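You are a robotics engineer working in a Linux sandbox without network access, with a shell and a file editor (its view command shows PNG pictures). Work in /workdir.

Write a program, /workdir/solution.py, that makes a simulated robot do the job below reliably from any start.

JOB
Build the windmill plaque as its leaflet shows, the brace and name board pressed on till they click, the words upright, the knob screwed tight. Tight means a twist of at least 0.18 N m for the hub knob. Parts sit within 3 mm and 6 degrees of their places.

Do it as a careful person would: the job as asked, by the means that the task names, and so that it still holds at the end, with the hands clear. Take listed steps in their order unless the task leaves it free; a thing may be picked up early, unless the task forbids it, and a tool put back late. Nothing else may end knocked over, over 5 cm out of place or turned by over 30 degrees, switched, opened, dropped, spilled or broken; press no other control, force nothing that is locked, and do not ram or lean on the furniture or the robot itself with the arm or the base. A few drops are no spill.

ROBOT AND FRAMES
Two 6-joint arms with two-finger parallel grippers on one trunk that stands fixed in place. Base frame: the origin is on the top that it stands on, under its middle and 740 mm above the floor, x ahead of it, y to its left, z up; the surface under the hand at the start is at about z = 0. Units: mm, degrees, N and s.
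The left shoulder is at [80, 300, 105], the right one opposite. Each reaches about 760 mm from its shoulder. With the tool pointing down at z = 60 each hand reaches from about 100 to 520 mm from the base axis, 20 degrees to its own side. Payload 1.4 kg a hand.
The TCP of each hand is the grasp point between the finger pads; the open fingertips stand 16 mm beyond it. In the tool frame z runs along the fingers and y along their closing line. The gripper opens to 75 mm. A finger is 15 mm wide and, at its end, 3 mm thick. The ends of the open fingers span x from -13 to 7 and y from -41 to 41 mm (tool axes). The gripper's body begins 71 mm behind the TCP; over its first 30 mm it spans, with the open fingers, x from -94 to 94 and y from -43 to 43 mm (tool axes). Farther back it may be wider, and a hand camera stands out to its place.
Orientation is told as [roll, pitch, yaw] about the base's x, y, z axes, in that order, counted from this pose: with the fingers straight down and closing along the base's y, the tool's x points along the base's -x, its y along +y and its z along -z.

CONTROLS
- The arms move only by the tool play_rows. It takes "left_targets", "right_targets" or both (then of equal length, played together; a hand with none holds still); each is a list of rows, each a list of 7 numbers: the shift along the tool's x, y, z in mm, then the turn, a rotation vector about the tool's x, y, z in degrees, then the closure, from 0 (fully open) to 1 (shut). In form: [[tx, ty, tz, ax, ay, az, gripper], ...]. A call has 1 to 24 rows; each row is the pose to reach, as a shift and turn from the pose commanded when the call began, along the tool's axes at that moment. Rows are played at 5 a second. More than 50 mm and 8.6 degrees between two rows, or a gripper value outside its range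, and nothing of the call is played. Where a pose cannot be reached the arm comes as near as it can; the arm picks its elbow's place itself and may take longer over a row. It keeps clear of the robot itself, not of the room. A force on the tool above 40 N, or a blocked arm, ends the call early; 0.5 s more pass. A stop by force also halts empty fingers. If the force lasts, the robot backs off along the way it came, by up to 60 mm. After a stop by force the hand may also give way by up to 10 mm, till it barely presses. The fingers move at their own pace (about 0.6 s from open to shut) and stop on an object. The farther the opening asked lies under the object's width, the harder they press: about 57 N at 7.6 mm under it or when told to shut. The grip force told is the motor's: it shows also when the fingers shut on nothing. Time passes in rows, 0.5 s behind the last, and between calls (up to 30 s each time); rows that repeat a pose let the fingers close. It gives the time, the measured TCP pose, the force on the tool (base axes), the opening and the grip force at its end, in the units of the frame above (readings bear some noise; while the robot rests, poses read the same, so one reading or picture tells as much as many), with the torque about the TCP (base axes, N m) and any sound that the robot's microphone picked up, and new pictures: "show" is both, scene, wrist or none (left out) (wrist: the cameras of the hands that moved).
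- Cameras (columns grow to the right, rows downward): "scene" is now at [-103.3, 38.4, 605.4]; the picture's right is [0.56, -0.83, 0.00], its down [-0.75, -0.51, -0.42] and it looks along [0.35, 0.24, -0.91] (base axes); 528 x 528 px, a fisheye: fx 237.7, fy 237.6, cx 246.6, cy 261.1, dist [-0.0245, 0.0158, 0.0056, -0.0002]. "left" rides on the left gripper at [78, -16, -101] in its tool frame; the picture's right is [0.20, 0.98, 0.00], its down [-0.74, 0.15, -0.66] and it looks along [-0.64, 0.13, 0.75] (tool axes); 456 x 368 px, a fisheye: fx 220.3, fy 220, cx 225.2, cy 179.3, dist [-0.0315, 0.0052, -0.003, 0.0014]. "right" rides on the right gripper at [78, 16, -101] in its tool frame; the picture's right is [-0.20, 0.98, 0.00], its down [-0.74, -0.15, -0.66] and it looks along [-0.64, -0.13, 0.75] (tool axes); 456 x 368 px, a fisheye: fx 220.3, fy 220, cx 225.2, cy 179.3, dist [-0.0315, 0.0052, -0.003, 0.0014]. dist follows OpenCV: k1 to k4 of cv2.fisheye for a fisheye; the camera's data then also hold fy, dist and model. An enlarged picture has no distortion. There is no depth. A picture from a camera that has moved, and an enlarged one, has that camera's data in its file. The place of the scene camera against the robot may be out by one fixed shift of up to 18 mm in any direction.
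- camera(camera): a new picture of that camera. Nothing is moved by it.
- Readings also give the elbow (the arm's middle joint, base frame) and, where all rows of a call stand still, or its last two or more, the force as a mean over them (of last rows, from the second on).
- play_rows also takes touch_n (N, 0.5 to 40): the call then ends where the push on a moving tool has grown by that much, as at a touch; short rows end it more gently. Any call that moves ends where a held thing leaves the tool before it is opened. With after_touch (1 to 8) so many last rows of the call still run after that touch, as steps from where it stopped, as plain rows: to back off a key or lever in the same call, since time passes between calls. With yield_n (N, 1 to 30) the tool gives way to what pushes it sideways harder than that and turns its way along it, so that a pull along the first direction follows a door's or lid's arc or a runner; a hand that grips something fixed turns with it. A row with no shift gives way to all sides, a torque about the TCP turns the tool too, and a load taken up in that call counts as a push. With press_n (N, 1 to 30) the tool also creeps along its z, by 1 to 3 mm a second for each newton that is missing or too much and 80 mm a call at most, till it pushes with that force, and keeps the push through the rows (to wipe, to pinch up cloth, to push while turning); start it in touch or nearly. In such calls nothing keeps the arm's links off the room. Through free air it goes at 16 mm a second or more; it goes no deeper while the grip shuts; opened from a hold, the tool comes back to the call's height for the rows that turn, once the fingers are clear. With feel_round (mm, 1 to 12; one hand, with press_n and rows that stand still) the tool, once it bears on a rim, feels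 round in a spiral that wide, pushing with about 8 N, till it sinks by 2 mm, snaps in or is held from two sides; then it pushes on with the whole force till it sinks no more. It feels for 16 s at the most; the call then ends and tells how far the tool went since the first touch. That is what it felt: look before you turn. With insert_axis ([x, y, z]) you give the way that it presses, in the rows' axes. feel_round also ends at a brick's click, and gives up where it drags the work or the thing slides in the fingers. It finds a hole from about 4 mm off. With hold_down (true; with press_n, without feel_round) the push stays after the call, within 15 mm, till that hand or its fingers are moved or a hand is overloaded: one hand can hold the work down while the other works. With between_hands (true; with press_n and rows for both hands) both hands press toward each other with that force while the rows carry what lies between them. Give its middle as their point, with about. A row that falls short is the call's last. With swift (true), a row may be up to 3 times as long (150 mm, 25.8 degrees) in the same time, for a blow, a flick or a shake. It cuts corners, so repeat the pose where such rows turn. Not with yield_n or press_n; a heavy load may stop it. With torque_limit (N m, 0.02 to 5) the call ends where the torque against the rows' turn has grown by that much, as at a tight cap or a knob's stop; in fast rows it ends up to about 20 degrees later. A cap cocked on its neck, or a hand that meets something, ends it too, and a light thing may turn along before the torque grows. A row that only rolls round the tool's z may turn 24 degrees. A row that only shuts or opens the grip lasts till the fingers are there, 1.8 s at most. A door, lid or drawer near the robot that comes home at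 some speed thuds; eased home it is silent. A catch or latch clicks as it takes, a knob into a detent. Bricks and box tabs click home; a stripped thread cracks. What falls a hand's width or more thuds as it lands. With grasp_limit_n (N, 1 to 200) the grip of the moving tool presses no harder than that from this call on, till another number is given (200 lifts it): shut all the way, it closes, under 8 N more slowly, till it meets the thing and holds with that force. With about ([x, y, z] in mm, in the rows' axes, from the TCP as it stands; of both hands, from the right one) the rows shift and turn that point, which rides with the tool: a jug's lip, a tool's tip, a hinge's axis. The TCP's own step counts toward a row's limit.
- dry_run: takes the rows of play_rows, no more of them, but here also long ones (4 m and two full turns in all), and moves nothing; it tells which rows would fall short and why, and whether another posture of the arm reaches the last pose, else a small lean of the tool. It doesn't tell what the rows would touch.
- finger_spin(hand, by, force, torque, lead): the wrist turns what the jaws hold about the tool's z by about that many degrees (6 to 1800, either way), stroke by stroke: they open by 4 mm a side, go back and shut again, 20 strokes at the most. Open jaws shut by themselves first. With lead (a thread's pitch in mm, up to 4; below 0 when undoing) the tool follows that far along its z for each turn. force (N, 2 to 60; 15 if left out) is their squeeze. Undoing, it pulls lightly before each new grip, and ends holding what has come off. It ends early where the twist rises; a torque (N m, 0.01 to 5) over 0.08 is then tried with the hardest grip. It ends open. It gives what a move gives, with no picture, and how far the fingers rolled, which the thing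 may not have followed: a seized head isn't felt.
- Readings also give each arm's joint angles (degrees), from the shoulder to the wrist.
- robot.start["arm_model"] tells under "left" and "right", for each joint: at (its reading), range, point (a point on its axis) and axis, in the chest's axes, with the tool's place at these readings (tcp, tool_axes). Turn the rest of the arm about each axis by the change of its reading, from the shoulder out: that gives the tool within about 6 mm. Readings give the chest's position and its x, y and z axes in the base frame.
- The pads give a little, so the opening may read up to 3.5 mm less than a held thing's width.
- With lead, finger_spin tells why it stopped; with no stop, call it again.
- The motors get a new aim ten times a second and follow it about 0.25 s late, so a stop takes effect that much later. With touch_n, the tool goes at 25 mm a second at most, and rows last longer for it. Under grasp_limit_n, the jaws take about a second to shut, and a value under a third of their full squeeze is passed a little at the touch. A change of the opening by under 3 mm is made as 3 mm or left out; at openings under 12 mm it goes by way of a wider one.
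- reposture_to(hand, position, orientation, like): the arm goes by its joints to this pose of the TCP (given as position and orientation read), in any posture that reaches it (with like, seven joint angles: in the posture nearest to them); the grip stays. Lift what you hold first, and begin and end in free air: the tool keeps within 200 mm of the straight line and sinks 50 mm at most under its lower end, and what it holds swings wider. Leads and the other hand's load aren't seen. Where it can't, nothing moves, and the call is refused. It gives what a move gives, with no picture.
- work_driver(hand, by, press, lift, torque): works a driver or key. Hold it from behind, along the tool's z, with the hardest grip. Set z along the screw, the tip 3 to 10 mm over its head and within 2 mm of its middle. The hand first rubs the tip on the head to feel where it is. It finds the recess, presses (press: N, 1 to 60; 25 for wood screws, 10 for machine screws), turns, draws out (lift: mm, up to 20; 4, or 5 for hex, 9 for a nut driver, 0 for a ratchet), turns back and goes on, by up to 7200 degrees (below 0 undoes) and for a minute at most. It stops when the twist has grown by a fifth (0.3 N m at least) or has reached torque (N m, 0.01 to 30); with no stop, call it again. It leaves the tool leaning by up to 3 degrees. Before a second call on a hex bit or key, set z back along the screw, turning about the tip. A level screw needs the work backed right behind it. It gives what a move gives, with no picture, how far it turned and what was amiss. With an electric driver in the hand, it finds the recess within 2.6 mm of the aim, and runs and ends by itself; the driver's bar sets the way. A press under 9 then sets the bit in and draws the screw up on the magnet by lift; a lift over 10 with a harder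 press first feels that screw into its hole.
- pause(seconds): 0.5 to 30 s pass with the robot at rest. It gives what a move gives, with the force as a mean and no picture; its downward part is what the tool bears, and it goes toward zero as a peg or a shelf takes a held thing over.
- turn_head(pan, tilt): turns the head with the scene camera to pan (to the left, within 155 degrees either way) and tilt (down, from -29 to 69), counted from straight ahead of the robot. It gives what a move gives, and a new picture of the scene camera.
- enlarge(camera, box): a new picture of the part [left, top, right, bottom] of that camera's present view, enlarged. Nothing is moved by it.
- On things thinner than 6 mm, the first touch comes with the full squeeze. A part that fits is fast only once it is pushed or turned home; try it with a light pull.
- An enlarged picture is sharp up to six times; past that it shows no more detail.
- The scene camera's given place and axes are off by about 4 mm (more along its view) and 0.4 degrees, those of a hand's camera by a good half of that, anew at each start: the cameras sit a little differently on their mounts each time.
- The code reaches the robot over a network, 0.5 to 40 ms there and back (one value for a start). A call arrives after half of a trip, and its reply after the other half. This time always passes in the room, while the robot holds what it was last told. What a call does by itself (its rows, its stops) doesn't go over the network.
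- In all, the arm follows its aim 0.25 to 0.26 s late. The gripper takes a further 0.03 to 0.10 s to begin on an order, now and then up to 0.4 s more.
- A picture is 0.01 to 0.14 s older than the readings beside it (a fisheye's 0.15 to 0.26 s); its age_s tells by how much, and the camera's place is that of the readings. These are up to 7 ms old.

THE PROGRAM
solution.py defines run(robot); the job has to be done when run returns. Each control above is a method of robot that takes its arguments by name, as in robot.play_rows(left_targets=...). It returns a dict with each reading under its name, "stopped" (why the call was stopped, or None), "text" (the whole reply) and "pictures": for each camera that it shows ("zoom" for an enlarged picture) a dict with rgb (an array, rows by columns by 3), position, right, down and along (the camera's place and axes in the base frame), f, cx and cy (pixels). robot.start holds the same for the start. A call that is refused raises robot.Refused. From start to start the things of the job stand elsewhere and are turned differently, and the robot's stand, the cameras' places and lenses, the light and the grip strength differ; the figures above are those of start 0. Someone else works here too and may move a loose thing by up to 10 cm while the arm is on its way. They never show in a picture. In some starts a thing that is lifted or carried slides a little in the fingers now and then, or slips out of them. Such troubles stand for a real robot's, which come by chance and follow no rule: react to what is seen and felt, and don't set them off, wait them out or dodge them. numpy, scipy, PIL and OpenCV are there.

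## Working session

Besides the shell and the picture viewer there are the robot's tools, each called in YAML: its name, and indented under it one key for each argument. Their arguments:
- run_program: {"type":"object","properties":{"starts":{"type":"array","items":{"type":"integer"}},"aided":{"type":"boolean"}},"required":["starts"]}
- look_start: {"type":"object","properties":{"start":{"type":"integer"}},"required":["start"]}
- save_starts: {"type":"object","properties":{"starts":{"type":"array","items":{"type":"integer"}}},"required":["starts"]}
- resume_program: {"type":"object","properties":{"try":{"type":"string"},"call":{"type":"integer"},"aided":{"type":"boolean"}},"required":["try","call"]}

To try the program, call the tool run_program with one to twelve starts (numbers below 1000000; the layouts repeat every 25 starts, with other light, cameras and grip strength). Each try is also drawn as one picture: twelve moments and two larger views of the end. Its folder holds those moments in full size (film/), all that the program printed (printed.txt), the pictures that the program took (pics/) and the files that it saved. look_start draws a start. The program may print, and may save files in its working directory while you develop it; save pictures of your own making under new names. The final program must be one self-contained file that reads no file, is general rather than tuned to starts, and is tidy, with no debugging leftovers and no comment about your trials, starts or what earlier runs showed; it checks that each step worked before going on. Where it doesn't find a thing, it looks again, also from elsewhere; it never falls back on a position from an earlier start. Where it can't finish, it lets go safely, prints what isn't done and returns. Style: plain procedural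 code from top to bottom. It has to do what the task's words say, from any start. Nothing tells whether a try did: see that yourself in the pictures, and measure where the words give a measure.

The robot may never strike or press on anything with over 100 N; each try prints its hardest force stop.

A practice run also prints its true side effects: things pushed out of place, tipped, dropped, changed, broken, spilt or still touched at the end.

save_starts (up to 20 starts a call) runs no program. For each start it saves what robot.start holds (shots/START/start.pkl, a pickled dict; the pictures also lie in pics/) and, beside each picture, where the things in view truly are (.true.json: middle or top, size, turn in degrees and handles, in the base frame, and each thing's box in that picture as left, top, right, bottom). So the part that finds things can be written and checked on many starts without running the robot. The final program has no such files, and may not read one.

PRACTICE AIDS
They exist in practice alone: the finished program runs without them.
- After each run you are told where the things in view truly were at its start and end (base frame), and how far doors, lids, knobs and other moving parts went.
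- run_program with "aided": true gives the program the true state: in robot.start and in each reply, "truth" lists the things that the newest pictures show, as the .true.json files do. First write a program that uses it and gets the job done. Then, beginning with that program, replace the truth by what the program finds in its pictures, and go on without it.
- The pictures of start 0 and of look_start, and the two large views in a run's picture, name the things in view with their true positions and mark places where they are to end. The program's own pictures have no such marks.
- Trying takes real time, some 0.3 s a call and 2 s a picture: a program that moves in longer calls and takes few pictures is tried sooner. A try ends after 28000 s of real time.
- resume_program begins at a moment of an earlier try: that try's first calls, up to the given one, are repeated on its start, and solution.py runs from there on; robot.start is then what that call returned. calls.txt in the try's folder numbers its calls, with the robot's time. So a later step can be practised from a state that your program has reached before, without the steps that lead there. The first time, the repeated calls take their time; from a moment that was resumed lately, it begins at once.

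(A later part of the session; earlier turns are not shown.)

```bash
cd /workdir/dev; cat src/50_look.py src/55_find.py
```

```text
# ---------------------------------------------------------------- looking

FIXED = spread(*[1e-3] * 6)
LYING = spread(0.7, 0.7, 0.05, 0.02, 0.02, 0.2)


def act(cell, control, **arguments):
    reply = getattr(cell["robot"], control)(**arguments)
    record(control, arguments, reply)  # dbg
    if "left_position" in reply:
        cell["reading"] = reply
    return reply


def snap(cell, camera):
    return picture(act(cell, "camera", camera=camera)["pictures"][camera], cell["gains"][camera])


def close_up(cell, camera, pic, points, least=45):
    """An enlarged picture of the part of the camera's picture where these points lie."""
    pixels = project(pic, points)
    size = np.array(pic["rgb"].shape[1::-1])
    half = int(np.clip(np.ptp(pixels, axis=0).max() / 2 + 12, least, 125))
    middle = np.clip((pixels.min(axis=0) + pixels.max(axis=0)) / 2, half, size - half).astype(int)
    reply = act(cell, "enlarge", camera=camera, box=[*(middle - half).tolist(), *(middle + half).tolist()])
    return {**picture(reply["pictures"]["zoom"], cell["gains"][camera].copy()), "pose": pic["pose"]}


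def corners_of(item):
    return carry(item["pose"], np.vstack(item["body"]["corners"]))


def level(pose, z):
    return shift(*pose[:2, 3], z) @ turn(z=heading(pose))


def ground(cell, points):
    """The height of the table, the mat or the plaque under these points."""
    on_mat = (np.abs(carry(inv(cell["mat"]["pose"]), points)[..., :2]) < MAT_HALF).all(axis=-1)
    on_plaque = (np.abs(carry(inv(cell["plaque"]["pose"]), points)[..., :2]) < PLAQUE_HALF).all(axis=-1)
    return np.where(on_plaque, PLAQUE_TOP, MAT_TOP * on_mat)


def set_plaque(cell, pose):
    """Notes where the plaque lies, with all that is mounted on it."""
    cell["plaque"].update(pose=level(pose, PLAQUE_TOP), spread=LYING)
    for part in cell["mounted"]:
        part["pose"] = cell["plaque"]["pose"] @ part["seat"]


def robot_blockers(cell, hands):
    pieces = stand_pieces() + [piece for hand in hands for piece in arm_pieces(cell, hand)]
    return [(shape(pieces), np.eye(4), 14.0)]


def sure(item, least=0.55):
    return item["seen"] > 10 and item["match"] > least


def register(cell, shot, loose_camera):
    """Places the camera on the mat and the plaque; where the plaque is not found at its place, it is sought anew."""
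    others = cell["mounted"] + cell["loose"]
    best = None
    for doubt, plaque_spread in ((1, LYING), (9, LYING), (1, spread(35, 35, 0.05, 0.02, 0.02, 8))):
        trial = {**shot, "pics": [dict(shot["pics"][0])], "spread": doubt * shot["spread"]}
        mat, plaque = dict(cell["mat"]), {**cell["plaque"], "spread": plaque_spread}
        if plaque_spread is LYING:
            fit(trial, [mat, plaque], others, [trial] * loose_camera)
        else:
            fit(trial, [mat], [plaque, *others], [trial])
            fit(trial, [mat, plaque], cell["loose"], [plaque, plaque, plaque])
            fit(trial, [mat, plaque], cell["loose"], [plaque])
        doubts = [item["seen"] * max(0.0, least - item["match"]) for item, least in ((mat, 0.35), (plaque, 0.55))]
        score = mat["seen"] * mat["match"] + plaque["seen"] * plaque["match"]
        note("register", doubt, [(i["seen"], round(i["match"], 2)) for i in (mat, plaque)])  # dbg
        if best is None or score > 1.2 * best[0] + 10:
            best = score, trial["pose"], plaque["pose"], sum(doubts)
        if best[3] < 8:
            break
    return best[1:]


def wrist_shot(cell, hand, focus=None):
    """Takes a picture with the hand's camera, and an enlarged one of the focus points."""
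    arm, joints = cell["arms"][hand], joints_now(cell, hand)
    moved = gap(arm["looked from"], tool_at(arm, joints))
    kept = np.ones(len(ERROR_SIZES))
    kept[LOCAL] = 0.97 * math.exp(-(np.linalg.norm(moved[:3]) + 3 * np.linalg.norm(moved[3:])) / 200)
    arm["error"] = kept * arm["error"]
    arm["spread"] = np.outer(kept, kept) * arm["spread"] + np.diag((1.0003 - kept ** 2) * ERROR_SIZES ** 2)
    tool = tool_at(arm, joints)
    camera = tool @ arm["mount"]
    slopes = np.array([gap(camera, tool_at(arm, joints, arm["error"] + step) @ arm["mount"])
                       for step in 0.01 * np.eye(len(ERROR_SIZES))]).T / 0.01
    pics = [{**snap(cell, hand), "pose": camera}]
    if focus is not None:
        pics.append(close_up(cell, hand, pics[0], focus))
    return {"pics": pics, "pose": camera, "spread": slopes @ arm["spread"] @ slopes.T, "slopes": slopes, "hand": hand}


def blockers_at(cell, hand, camera):
    """The hand, the rest of the robot, and last what the hand holds."""
    arm = cell["arms"][hand]
    tool = camera @ inv(arm["mount"])
    blockers = [(gripper_body(width_now(cell, hand)), tool, 1.2), *robot_blockers(cell, [OTHER[hand]])]
    return blockers + ([(BODY[arm["load"]], tool @ arm["grip"], 2.0)] if arm["load"] else [])


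def place_camera(cell, shot):
    """Finds where the hand's camera truly is, and lets the arm's error follow."""
    keep("place_camera", cell, shot)  # dbg
    hand = shot["hand"]
    arm = cell["arms"][hand]
    expected, doubt = shot["pose"], shot["spread"]
    shot["blockers"] = blockers_at(cell, hand, expected)
    camera, plaque_pose, misfit = register(cell, shot, 2 if np.trace(doubt[3:, 3:]) > 2 else 1)
    if misfit > 25:
        raise Trouble("the mat and the plaque are not where they were")
    set_plaque(cell, plaque_pose)
    aim(shot, camera)
    shot["blockers"] = blockers_at(cell, hand, camera)
    shot["prior"] = expected
    fit(shot, [dict(cell["mat"]), cell["plaque"]], cell["mounted"] + cell["loose"], reaches=(4, 3, 3))
    set_plaque(cell, cell["plaque"]["pose"])
    shot["spread"] = shot["spread"] + spread(0.1, 0.1, 0.1, 0.03, 0.03, 0.03)
    gain = arm["spread"] @ shot["slopes"].T @ np.linalg.inv(doubt)
    for _ in range(3):
        arm["error"] = arm["error"] + gain @ gap(tool_now(cell, hand) @ arm["mount"], shot["pose"])
    arm["spread"] = arm["spread"] - gain @ (0.98 * doubt - 0.98 * shot["spread"]) @ gain.T
    arm["looked from"] = tool_now(cell, hand)
    note("camera", hand, gap(expected, shot["pose"]), "plaque", cell["plaque"]["seen"], cell["plaque"]["match"])  # dbg


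def look(cell, hand, focus=None):
    shot = wrist_shot(cell, hand, focus)
    place_camera(cell, shot)
    return shot


def find_fingers(cell, shot):
    """Finds how the camera sits on the hand, from the outline of the fingers."""
    hand = shot["hand"]
    arm = cell["arms"][hand]
    view = {"pics": [dict(pic) for pic in shot["pics"]], "spread": arm["mount spread"], "blockers": []}
    aim(view, arm["mount"])
    fingers = thing("fingers", np.eye(4), FIXED, fingers_body(width_now(cell, hand)))
    fit(view, [fingers], rough=[view])
    note("fingers", hand, fingers["match"], gap(arm["mount"], view["pose"]))  # dbg
    if not sure(fingers, 0.45):
        raise Trouble(f"the {hand} camera does not show the fingers")
    arm["mount"], arm["mount spread"] = view["pose"], view["spread"] + spread(0.3, 0.3, 0.3, 0.03, 0.03, 0.03)


# ---------------------------------------------------------------- finding the things on the table

def surroundings(cell):
    """The corners of the part of the table that the work is kept to."""
    middle = cell["mat"]["pose"][:2, 3]
    return np.array([-70.0, middle[1] - 620]), middle + [270, 600]


def in_the_way(cell, shot, paint):
    """What hides a loose part of this colour in the shot, or cannot be told from it."""
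    plaque = cell["plaque"]
    return [*shot["blockers"], (cell["leaflet"]["body"], cell["leaflet"]["pose"], 6.0),
            (plaque["body"] if paint == "white" else FITTINGS, plaque["pose"], 2.5),
            *[(part["body"], part["pose"], 2.5) for part in cell["mounted"]]]


def on_a_step(cell, kind, pose, margin=4.0):
    points = carry(pose, SKIN[kind])
    return np.ptp(ground(cell, points + margin * unit(points - points.mean(axis=0)))) > 1


def ways_to_lie(cell, kind, pose):
    """How a part may lie about this pose: level, or tipped over the edge of the mat or the plaque that it is on."""
    pose = level(pose, ground(cell, pose[:3, 3]))
    if not on_a_step(cell, kind, pose):
        return [thing(kind, pose, spread(2.5, 2.5, 0.3, 0.5, 0.5, 4))]
    heights = ground(cell, carry(pose, 1.2 * SKIN[kind]))
    board, half = (cell["plaque"], PLAQUE_HALF) if heights.max() > MAT_TOP else (cell["mat"], MAT_HALF)
    place = carry(inv(board["pose"]), pose[:3, 3])
    axis = np.argmax(np.abs(place[:2]) - half)
    outward = np.sign(place[axis]) * board["pose"][:3, axis]
    top = level(pose, board["pose"][2, 3])
    hinge = shift(*top[:3, 3] + (half[axis] - abs(place[axis])) * outward)
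    parts = [thing(kind, level(pose, z), spread(3, 3, 0.3, 0.5, 0.5, 4)) for z in np.unique(heights)]
    for angle in (6, 12, 22, 32, 42):
        tipped = hinge @ turn(*angle * np.cross(UP, outward)) @ inv(hinge) @ top
        sunk = heights.min() - carry(tipped, SKIN[kind])[:, 2].min()
        if abs(sunk) < 5:
            parts.append(thing(kind, shift(z=sunk) @ tipped, spread(3, 3, 1.5, 4, 4, 4)))
    return parts


def fit_lying(cell, shot, kind, pose, others):
    """A part fitted from a rough pose."""
    trials = ways_to_lie(cell, kind, pose)
    for trial in trials:
        fit({**shot, "spread": FIXED}, [trial], others, [trial])
    return max(trials, key=lambda trial: trial["match"] - 0.04 * (lean(trial["pose"]) > 2))


def appraise(cell, shot, pic, part):
    """Notes how well a part's colour fills its outline, how much of it shows, and the area that this explains."""
    blockers = in_the_way(cell, shot, PAINT[part["kind"]])
    part["fill"], part["shown"], area, _ = search(pic, part["kind"], [part["pose"]], 3, blockers)
    part["merit"], part["sharp"] = part["fill"] * area, sharpness(pic, part["pose"][:3, 3])
    return part


def identify(cell, shot, pic, place, kinds, radius=30):
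    """The part of one of these kinds that the picture shows around a place, or None."""
    blockers = in_the_way(cell, shot, PAINT[kinds[0]])
    lying = shift(*place[:2], ground(cell, place))
    guesses = []
    for kind in kinds:
        poses = [lying @ turn(z=yaw) for yaw in range(0, PERIOD[kind], 5 if kind == "wheel" else 10)]
        score, shown, area, pose = search(pic, kind, poses, radius, blockers)
        note("guess", kind, pose[:2, 3], round(score, 2), round(shown, 2))  # dbg
        if shown > 0.6 and score > 0.12 * shown:
            guesses.append((score * area, kind, pose))
    others = [cell["plaque"], *cell["mounted"]]
    parts = [appraise(cell, shot, pic, fit_lying(cell, shot, kind, pose, others))
             for _, kind, pose in sorted(guesses, key=lambda guess: -guess[0])[:2]]
    for part in parts: note("fitted", part["kind"], part["pose"][:3, 3], heading(part["pose"]), lean(part["pose"]), part["seen"], part["match"], part["fill"], part["shown"], part["merit"])  # dbg
    parts = [part for part in parts if sure(part, 0.5) and part["fill"] > max(0.2, 1 - part["match"]) * part["shown"]]
    return max(parts, key=lambda part: part["merit"], default=None)


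def footprint(part, eye, low, size, cell):
    return shadow(part["body"], part["pose"], eye, low, size, 15.0, cell) > 0.3


def notice(cell, shot, pic):
    """Notes the loose parts that the picture shows, and strikes off those that it should show but does not."""
    keep("notice", cell, shot, pic)  # dbg
    view, eye = {**shot, "pics": [pic]}, pic["pose"][:3, 3]
    low, high = surroundings(cell)
    size = 3.0
    for paint in ("black", "red", "white"):
        points, pixels, known = top_view(pic, low, high, 15.0, size, in_the_way(cell, shot, paint))
        free = (sample(pic["paints"][paint], pixels) > 0.5) & known
        cell["unseen"][paint] = np.where(known, 0.0, cell["unseen"][paint])
        noted = [(part, footprint(part, eye, low, known.shape, size))
                 for part in cell["loose"] if PAINT[part["kind"]] == paint]
        for part, own in noted:
            if known[own].sum() > 0.9 * own.sum() and sharpness(pic, part["pose"][:3, 3]) > 0.8 * part["sharp"]:
                appraise(cell, shot, pic, part)
            if known[own].sum() > 0.5 * own.sum() and free[own].sum() < 0.15 * known[own].sum():
                note("gone", part["kind"], part["pose"][:3, 3])  # dbg
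                strike(cell, part)
        kinds = [kind for kind in PARTS if PAINT[kind] == paint]
        solid = cv2.morphologyEx(free.astype(np.uint8), cv2.MORPH_OPEN, np.ones((2, 2), np.uint8))
        _, blobs, sizes, _ = cv2.connectedComponentsWithStats(grown(solid, 1).astype(np.uint8))
        for blob in 1 + np.argsort(-sizes[1:, cv2.CC_STAT_AREA]):
            while 300 < (left := (blobs == blob) & free).sum() * size ** 2 < 12000:
                middle = (points[left].min(axis=0) + points[left].max(axis=0)) / 2
                part = identify(cell, view, pic, middle, kinds, 20 + np.ptp(points[left], axis=0).max() / 4)
                own = part and footprint(part, eye, low, known.shape, size)
                if not part or (own & left).sum() * size ** 2 < 200:
                    cell["unseen"][paint][left] = 20.0
                    break
                free &= grown(own, 3) == 0
                rivals = [other for other, area in noted if (area & own).sum() > 0.15 * min(area.sum(), own.sum())]
                if all(part["merit"] > (0.9 if part["sharp"] > 0.8 * rival["sharp"] else 1.4) * rival["merit"]
                       for rival in rivals):
                    strike(cell, *rivals)
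                    cell["loose"].append(part)


def strike(cell, *parts):
    cell["loose"] = [other for other in cell["loose"] if not any(other is part for part in parts)]


def find_board(pic, kind, poses, radius, blockers):
    """The mat, the plaque or the leaflet, roughly."""
    score, shown, _, pose = search(pic, kind, poses, radius, blockers, 5.0)
    note("board", kind, pose[:2, 3], heading(pose), score, shown)  # dbg
    if score < 0.25 * shown or shown < 0.25:
        raise Trouble(f"the {kind} is not to be seen")
    return thing(kind, pose, spread(6, 6, 0.05, 0.02, 0.02, 2.5))


def scene_shot(cell, towards):
    pan = math.degrees(math.atan2(towards[1], towards[0] + 350))
    pic = picture(act(cell, "turn_head", pan=pan, tilt=60.0)["pictures"]["scene"], cell["gains"]["scene"])
    return {"pics": [pic], "pose": pic["pose"], "blockers": robot_blockers(cell, HANDS),
            "spread": spread(10, 10, 10, 0.4, 0.4, 0.4)}


def find_mat(cell, shot):
    """Fits the mat; that fixes the frame in which all else is placed."""
    keep("find_mat", cell, shot)  # dbg
    pic = shot["pics"][0]
    poses = [shift(330, 0, MAT_TOP) @ turn(z=yaw) for yaw in range(-30, 31, 3)]
    mat = find_board(pic, "mat", poses, 350, shot["blockers"])
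    view = {**shot, "pics": [dict(pic)], "spread": spread(0.1, 0.1, 10, 0.3, 0.3, 0.01)}
    rim = thing("rim", mat["pose"], mat["spread"], MAT_RIM)
    fit(view, [rim], rough=[rim, view, rim])
    note("mat", rim["pose"][:2, 3], heading(rim["pose"]), rim["seen"], rim["match"])  # dbg
    if not sure(rim, 0.4):
        raise Trouble("the mat's edges are not to be seen")
    cell["mat"] = thing("mat", level(rim["pose"], MAT_TOP), FIXED)


def find_plaque(cell, shot):
    """Places the scene camera on the mat, and finds the plaque and the leaflet."""
    keep("find_plaque", cell, shot)  # dbg
    mat, wide, close = dict(cell["mat"]), *shot["pics"]
    fit(shot, [thing("rim", mat["pose"], FIXED, MAT_RIM)], rough=[shot, shot])
    leaflet = find_board(wide, "leaflet", [mat["pose"] @ shift(MAT_HALF[0] + 30, 0, -MAT_TOP)], 40, shot["blockers"])
    poses = [level(mat["pose"], PLAQUE_TOP) @ turn(z=yaw) for yaw in range(0, 180, 4)]
    rough = find_board(wide, "plaque", poses, 200, [*shot["blockers"], (leaflet["body"], leaflet["pose"], 10.0)])
    view = {**shot, "pics": [close], "spread": FIXED}
    trials = [{**rough, "pose": rough["pose"] @ turn(z=yaw)} for yaw in (0, 180)]
    for trial in trials:
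        fit(view, [trial], rough=[trial, trial])
        hub = carry(trial["pose"], at_height(circle(14, HUB_X), HUB_TOP / 2))
        trial["hub"] = sample(close["paints"]["white"], project(close, hub)[None]).mean()
    plaque = min(trials, key=lambda trial: trial["hub"])
    leaflet["spread"] = spread(15, 20, 0.05, 0.02, 0.02, 2)
    fit({**shot, "spread": FIXED}, [leaflet], rough=[leaflet, leaflet])
    before = shot["pose"]
    shot["spread"] = spread(3, 6, 5, 0.3, 0.3, 0.3)
    fit(shot, [mat], [plaque], [shot], reaches=(3,))
    plaque.update(pose=level(shot["pose"] @ inv(before) @ plaque["pose"], PLAQUE_TOP),
                  spread=spread(3, 3, 0.05, 0.02, 0.02, 1))
    shot["spread"] = spread(3, 3, 5, 0.3, 0.3, 0.3)
    fit(shot, [mat, plaque], rough=[plaque], reaches=(5, 4, 3, 3))
    note("plaque", plaque["pose"][:2, 3], heading(plaque["pose"]), plaque["match"], [t["hub"] for t in trials], mat["match"], "leaflet", leaflet["pose"][:2, 3], leaflet["match"])  # dbg
    if not sure(plaque, 0.3):
        raise Trouble("the plaque is not to be seen")
    cell["plaque"], cell["leaflet"] = plaque, leaflet
    set_plaque(cell, plaque["pose"])
```

```bash
cd /workdir/dev; cat src/60_move.py src/65_plan.py
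```

```text
# ---------------------------------------------------------------- moving

def play(cell, hand, poses, free=True, **options):
    """Plays poses as the readings should tell them. A move through free air shows how the arm trails its command."""
    arm = cell["arms"][hand]
    for first in range(0, len(poses), 20):
        targets = [nudged(pose, arm["lag"]) for pose in poses[first:first + 20]]
        steps = [gap(np.eye(4), inv(arm["command"]) @ target) for target in targets]
        rows = [[*step.tolist(), arm["closure"]] for step in steps]
        reply = act(cell, "play_rows", **{hand + "_targets": rows}, **options)
        arm["command"] = targets[-1]
        if reply["stopped"] or "press_n" in options:
            note("stopped", reply["stopped"], reply["text"][:300].replace("\n", " | "))  # dbg
            arm["command"] = nudged(told_tool(reply, hand), arm["lag"])
            if free:
                raise Trouble(f"the {hand} arm was stopped")
            return reply
    if free:
        news = gap(told_tool(reply, hand), arm["command"]) - arm["lag"]
        travelled = np.linalg.norm(gap(poses[0], poses[-1]) * [1, 1, 1, 3, 3, 3])
        arm["lag"] = arm["lag"] + news * (1.0 if np.linalg.norm(news[:3]) > 3 else min(0.35 + travelled / 120, 1.0))
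        note("lag", hand, arm["lag"], news, len(poses))  # dbg
    return reply


def aimed_at(arm):
    """The readings that the present command should lead to."""
    return nudged(arm["command"], -arm["lag"])


def told_for(arm, tool):
    joints = readings_for(arm, tool)
    if joints is None:
        raise Trouble(f"the {arm['hand']} arm does not reach")
    return chain(arm["hand"], joints)[2]


def line(start, end, stride):
    step = gap(start, end)
    count = math.ceil(max(np.linalg.norm(step[:3]) / stride, np.linalg.norm(step[3:]) / 5, 1))
    return [nudged(start, step * (i + 1) / count) for i in range(count)]


def glide(cell, hand, tool, stride=15.0, free=True, **options):
    """Moves the tool straight to a true pose."""
    arm = cell["arms"][hand]
    poses = line(aimed_at(arm), told_for(arm, tool), stride)
    return play(cell, hand, poses + poses[-1:], free, **options)


def settle(cell, hand, tool, within=1.2, tries=4):
    for _ in range(tries):
        glide(cell, hand, tool)
        miss = gap(tool_now(cell, hand), tool)
        if np.linalg.norm(miss * [1, 1, 0.7, 1, 1, 1]) < within:
            return
    if np.linalg.norm(miss) > 5:
        raise Trouble(f"the {hand} arm does not get there")


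def set_fingers(cell, hand, opening):
    arm = cell["arms"][hand]
    arm["closure"] = float(np.clip(1 - opening / FULL_OPENING, 0, 1))
    return play(cell, hand, [aimed_at(arm)] * 3, free=False)


def reach(arm, tool, margin=0.0):
    """The joint readings for a true pose, if they keep this margin to their limits."""
    joints = readings_for(arm, tool)
    if joints is not None and (joints > JOINT_LOW + margin).all() and (joints < JOINT_HIGH - margin).all():
        return joints
    return None


def outward(hand, point):
    return unit((np.asarray(point) - [60.0, 300.0 * SIDE[hand], 0.0]) * [1, 1, 0])


def leaning_out(arm, tool, most=45):
    """The pose itself, or else the nearest one within reach that points farther out; None if there is none."""
    way = outward(arm["hand"], tool[:3, 3])
    for angle in range(0, most + 1, 3):
        pose = nudged(tool, angle * np.r_[-0.7 * way, np.cross(way, UP)])
        if reach(arm, pose, 1.0) is not None:
            return pose
    return None


def obstacles(cell, hand, but=()):
    things = [cell["plaque"], cell["leaflet"], *cell["mounted"], *cell["loose"]]
    robot = shape(stand_pieces() + arm_pieces(cell, OTHER[hand]))
    return [(robot, np.eye(4)), *[(item["body"], item["pose"]) for item in things
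                                  if not any(item is other for other in but)]]


def clearance(cell, points, solids, most=30.0):
    """How near points come to the solids, and to the border of the room that is known to be free."""
    low, high = surroundings(cell)
    border = min((points[:, 1] - low[1]).min() + 50, (high[0] - points[:, 0]).min() + 90)
    return min(border, *[distance(points, body, pose, most) for body, pose in solids])


def swept_points(cell, hand, joints):
    """Points all over the hand, its load and the elbow at these joint readings."""
    arm = cell["arms"][hand]
    points = gripper_points(max(width_now(cell, hand), FULL_OPENING * (1 - arm["closure"])))
    if arm["load"]:
        points = np.vstack([points, carry(arm["grip"], SKIN[arm["load"]])])
    elbow = carry(base_error(arm["error"]), chain(hand, joints + arm["error"][:6])[0][2])
    return np.vstack([carry(tool_at(arm, joints), points), elbow + at_height(circle(75, sides=8), 0)])


def joint_path(hand, stops, stride=30.0):
    """Joint angles along straight lines between the stops, at most a row apart."""
    path = [stops[0]]
    for start, end in zip(stops, stops[1:]):
        poses = [chain(hand, joints)[2] for joints in np.linspace(start, end, 7)]
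        steps = np.array([gap(*pair) for pair in zip(poses, poses[1:])])
        longest = max(np.linalg.norm(steps[:, :3], axis=1).max() / stride, np.linalg.norm(steps[:, 3:], axis=1).max() / 7)
        path += list(np.linspace(start, end, math.ceil(6 * longest + 0.01) + 1)[1:])
    return path


def route(cell, hand, start, end):
    """The stops of the lowest path between two sets of joint readings that keeps clear of everything."""
    arm, solids = cell["arms"][hand], obstacles(cell, hand)

    def room(joints):
        points = swept_points(cell, hand, joints)
        return min(clearance(cell, points, solids, 18.0), (points[:, 2] - ground(cell, points)).min() - 12)

    def raised(joints, height, pull):
        tool = tool_at(arm, joints)
        way = outward(hand, tool[:3, 3])
        radius = (tool[:2, 3] - [60.0, 300.0 * SIDE[hand]]) @ way[:2]
        pose = leaning_out(arm, shift(*height * UP + pull * (260 - radius) * way) @ tool)
        return joints if pose is None else readings_for(arm, pose)

    wanted = min(15.0, room(start) - 1, room(end) - 1)
    rise = tool_at(arm, end)[2, 3] - tool_at(arm, start)[2, 3]
    routes = []
    for height, pull in ((None, 0), (0, 0), (25, 0), (50, 0), (80, 0), (50, 1), (110, 0), (110, 1)):
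        stops = [start, end]
        if height is not None:
            heights = height + max(rise, 0), height + max(-rise, 0)
            stops[1:1] = [raised(start, heights[0], 0), raised(start, heights[0], pull),
                          raised(end, heights[1], pull), raised(end, heights[1], 0)]
        routes.append((min(room(joints) for joints in joint_path(hand, stops, 18.0)), stops))
        if routes[-1][0] >= wanted:
            break
    least, stops = max(routes, key=lambda entry: entry[0])
    note("route", hand, len(routes), least, wanted)  # dbg
    if least < min(wanted, 4.0) - 2:
        raise Trouble(f"the {hand} arm has no free way")
    return stops


def follow(cell, hand, stops):
    stops = [stops[0]] + [end for start, end in zip(stops, stops[1:]) if np.abs(end - start).max() > 0.01]
    poses = [chain(hand, joints)[2] for joints in joint_path(hand, stops)]
    play(cell, hand, poses[1:] + poses[-1:] * 2)


def joints_aimed_at(cell, hand):
    joints = joints_for(hand, aimed_at(cell["arms"][hand]))
    return joints_now(cell, hand) if joints is None else joints


def travel(cell, hand, tool):
    """Takes the tool to a true pose, over what is in between; the other arm makes room first."""
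    rest(cell, OTHER[hand])
    arm = cell["arms"][hand]
    end = None if tool is None else reach(arm, tool)
    if end is None:
        raise Trouble(f"the {hand} arm does not reach")
    arm["resting"] = False
    follow(cell, hand, route(cell, hand, joints_aimed_at(cell, hand), end))


def resting_joints(hand):
    swing = 15.0 if hand == "left" else -10.0
    return joints_for(hand, shift(60.0, 300.0 * SIDE[hand], 160.0) @ turn(z=swing) @ shift(190.0) @ DOWN)


def rest(cell, hand):
    arm = cell["arms"][hand]
    if not arm["resting"]:
        stops = joints_aimed_at(cell, hand), resting_joints(hand)
        follow(cell, hand, route(cell, hand, *stops) if "plaque" in cell else stops)
        arm["resting"] = True


# ---------------------------------------------------------------- planning grips
#
# A grip is the pose of a part in the tool's axes.

# For each kind: its width, the fingertips' height over its bottom, and the (x, heading, cost) of each hold on it.
ROUND = [(0.0, yaw, 0.0) for yaw in range(0, 360, 30)]
SAIL_HOLDS = [(-22.0, 0.0, 0.0), (-13.0, 180.0, 6.0)]
HOLDS = {"leg": (14.0, 2.0, [(-30.0, 0.0, 0.0), (-30.0, 180.0, 3.0)]),
         "brace": (14.0, 2.0, [(0.0, 0.0, 0.0), (0.0, 180.0, 0.0)]),
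         "name board": (28.0, 2.0, [(0.0, 0.0, 0.0), (0.0, 180.0, 0.0)]),
         "wheel": (55.0, 6.5, [(0.0, yaw + 22.5, 0.0) for yaw in range(0, 360, 45)]),
         "red sail": (10.0, 2.0, SAIL_HOLDS), "silver sail": (10.0, 2.0, SAIL_HOLDS),
         "cover": (56.0, 2.0, ROUND), "knob": (28.0, 4.0, ROUND)}
HOVER = 50.0


def grips_for(kind):
    """All (cost, grip): the tool may slant about the fingers' closing line, and lean a little across it."""
    _, height, holds = HOLDS[kind]
    grips = []
    for (x, yaw, cost), slant, tip in itertools.product(holds, (0, 12, -12, 24, -24, 32, -32), (0, 7, -7)):
        lift = 6.4 * abs(math.sin(math.radians(slant))) + (HOLDS[kind][0] / 2 + 8) * abs(math.sin(math.radians(tip)))
        tool = shift(x, 0, height + lift) @ turn(z=yaw) @ DOWN @ turn(y=slant) @ turn(x=tip) @ shift(*-FINGERTIP)
        grips.append((cost + slant ** 2 / 60 + 3.0 * abs(tip), inv(tool)))
    return sorted(grips, key=lambda entry: entry[0])


GRIPS = {kind: grips_for(kind) for kind in PARTS}


def over(arm, tool, height=HOVER):
    """The pose from which the tool comes down to this one."""
    return leaning_out(arm, shift(*height * unit(UP - tool[:3, 2])) @ tool, 24)


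def effort(arm, tool, headroom=0.0):
    """What it costs to bring the tool to a pose and this far above it: more near the joints' limits."""
    poses = [tool, shift(z=headroom) @ tool] if headroom else [tool]
    joints = [reach(arm, pose, 2.5) for pose in poses]
    if any(each is None for each in joints):
        return math.inf
    margins = np.minimum(JOINT_HIGH - joints, joints - JOINT_LOW).min(axis=0)
    return (np.maximum(12 - margins, 0) ** 2).sum() / 8 + abs(joints[0][5]) / 60


def crowding(cell, hand, kind, tool, solids):
    """What it costs that the opened hand comes near other things on its last way down."""
    above = over(cell["arms"][hand], tool)
    if above is None:
        return math.inf
    opening = HOLDS[kind][0] + 12
    points = gripper_points(opening)
    fingers, rest_of_hand = points[points[:, 2] > -20], points[points[:, 2] <= -20]
    poses = [tool, *line(tool, above, 17.0)]
    near = clearance(cell, np.vstack([carry(pose, fingers) for pose in poses]), solids, 8.0)
    bulk = np.vstack([carry(pose, rest_of_hand) for pose in poses])
    screw = carry(cell["plaque"]["pose"], [[HUB_X, 0.0, SCREW_TOP]])
    tips = carry(tool, fingers)
    near = min(near, clearance(cell, bulk, solids, 14.0) - 6, distance(screw, gripper_body(opening), tool) - 3,
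               (bulk[:, 2] - ground(cell, bulk)).min() - 10)
    sunk = max(0.0, (ground(cell, tips) + 1.0 - tips[:, 2]).max())
    return math.inf if near < -1 or sunk > 5 else max(0.0, 4 - near) ** 2 + 2 * sunk


def grip_costs(cell, hand, kind, pose, headroom=0.0):
    return np.array([effort(cell["arms"][hand], pose @ inv(grip), headroom) for _, grip in GRIPS[kind]])


def cheapest(cell, kind, options, limit=math.inf):
    """The cheapest of the options (cost, hand, grip's number, poses of the part, details) once crowding counts."""
    best = limit, None
    for option in sorted(options, key=lambda option: option[0]):
        cost, hand, number, stays = option[:4]
        if cost >= best[0]:
            break
        for pose, solids in stays:
            cost += crowding(cell, hand, kind, pose @ inv(GRIPS[kind][number][1]), solids) if cost < best[0] else 0
        if cost < best[0]:
            best = cost, option
    return best


def direct_plan(cell, part, seats):
    """(cost, hand, grip, seat) for the best way to take a part straight to one of the seats."""
    kind, options = part["kind"], []
    own = np.array([cost for cost, _ in GRIPS[kind]])
    for hand in HANDS:
        solids = obstacles(cell, hand, [part])
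        costs = own + grip_costs(cell, hand, kind, part["pose"]) + part["failed"][hand]
        if kind == "knob":
            costs[own > 0] = math.inf
        for seat in seats if np.isfinite(costs).any() else ():
            pose = cell["plaque"]["pose"] @ seat
            total = costs + grip_costs(cell, hand, kind, pose, LEAD[kind] + 8)
            options += [(cost, hand, number, [(part["pose"], solids), (pose, solids)], seat)
                        for number, cost in enumerate(total)]
    cost, option = cheapest(cell, kind, options)
    return (cost, option[1], GRIPS[kind][option[2]][1], option[4]) if option else (math.inf, None, None, None)


def free_spots(cell, part):
    """Level poses between the arms in which the part could be put down with room around it, the best first."""
    kind, solids, spots = part["kind"], obstacles(cell, "left", [part])[1:], []
    stand = (shape(stand_pieces()), np.eye(4))
    middle = cell["plaque"]["pose"][1, 3] / 4
    for x, y in itertools.product(range(100, 460, 30), range(-360, 361, 30)):
        spot = shift(x, y, ground(cell, np.array([x, y, 0.0])))
        cost = math.hypot(x - 220, y - middle) / 40 + 2 * (spot[2, 3] < 1)
        if spot[2, 3] <= MAT_TOP:
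            spots.append((cost, spot))
    for cost, spot in sorted(spots, key=lambda entry: entry[0]):
        for yaw in range(0, 360 if PERIOD[kind] > 90 else 1, 30):
            pose = spot @ turn(z=yaw)
            if (not on_a_step(cell, kind, pose, 14.0)
                    and clearance(cell, carry(pose, SKIN[kind]), [stand, *solids], 20.0) > 16):
                yield cost, pose


def relay_plan(cell, part, seats):
    """(cost, hand, grip, spot) for the best way to put a part where a hand can take it on to one of the seats."""
    kind, plaque = part["kind"], cell["plaque"]["pose"]
    own = np.array([cost for cost, _ in GRIPS[kind]])
    picks, places = [], []
    for hand in HANDS:
        solids = obstacles(cell, hand, [part])
        first = own + grip_costs(cell, hand, kind, part["pose"]) + part["failed"][hand]
        last = own + np.min([grip_costs(cell, hand, kind, plaque @ seat, LEAD[kind] + 8) for seat in seats], axis=0)
        for number in np.argsort(first)[:12]:
            if math.isfinite(first[number]):
                grip = GRIPS[kind][number][1]
                picks.append((first[number] + crowding(cell, hand, kind, part["pose"] @ inv(grip), solids), hand, grip))
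        places += [(last[number], hand, GRIPS[kind][number][1]) for number in np.argsort(last)[:8]]
    picks, places = (sorted(entries, key=lambda entry: entry[0])[:8] for entries in (picks, places))
    best = math.inf, None, None, None
    for spot_cost, pose in free_spots(cell, part) if picks else ():
        if spot_cost + picks[0][0] + places[0][0] + 3 >= best[0]:
            break
        chosen = [min(((cost + effort(cell["arms"][hand], pose @ inv(grip), 20.0), hand, grip)
                       for cost, hand, grip in entries), key=lambda entry: entry[0]) for entries in (picks, places)]
        cost = spot_cost + chosen[0][0] + chosen[1][0]
        for _, hand, grip in chosen:
            if cost < best[0]:
                cost += crowding(cell, hand, kind, pose @ inv(grip), obstacles(cell, hand, [part]))
        if cost < best[0]:
            best = cost, chosen[0][1], chosen[0][2], pose
    return best
```

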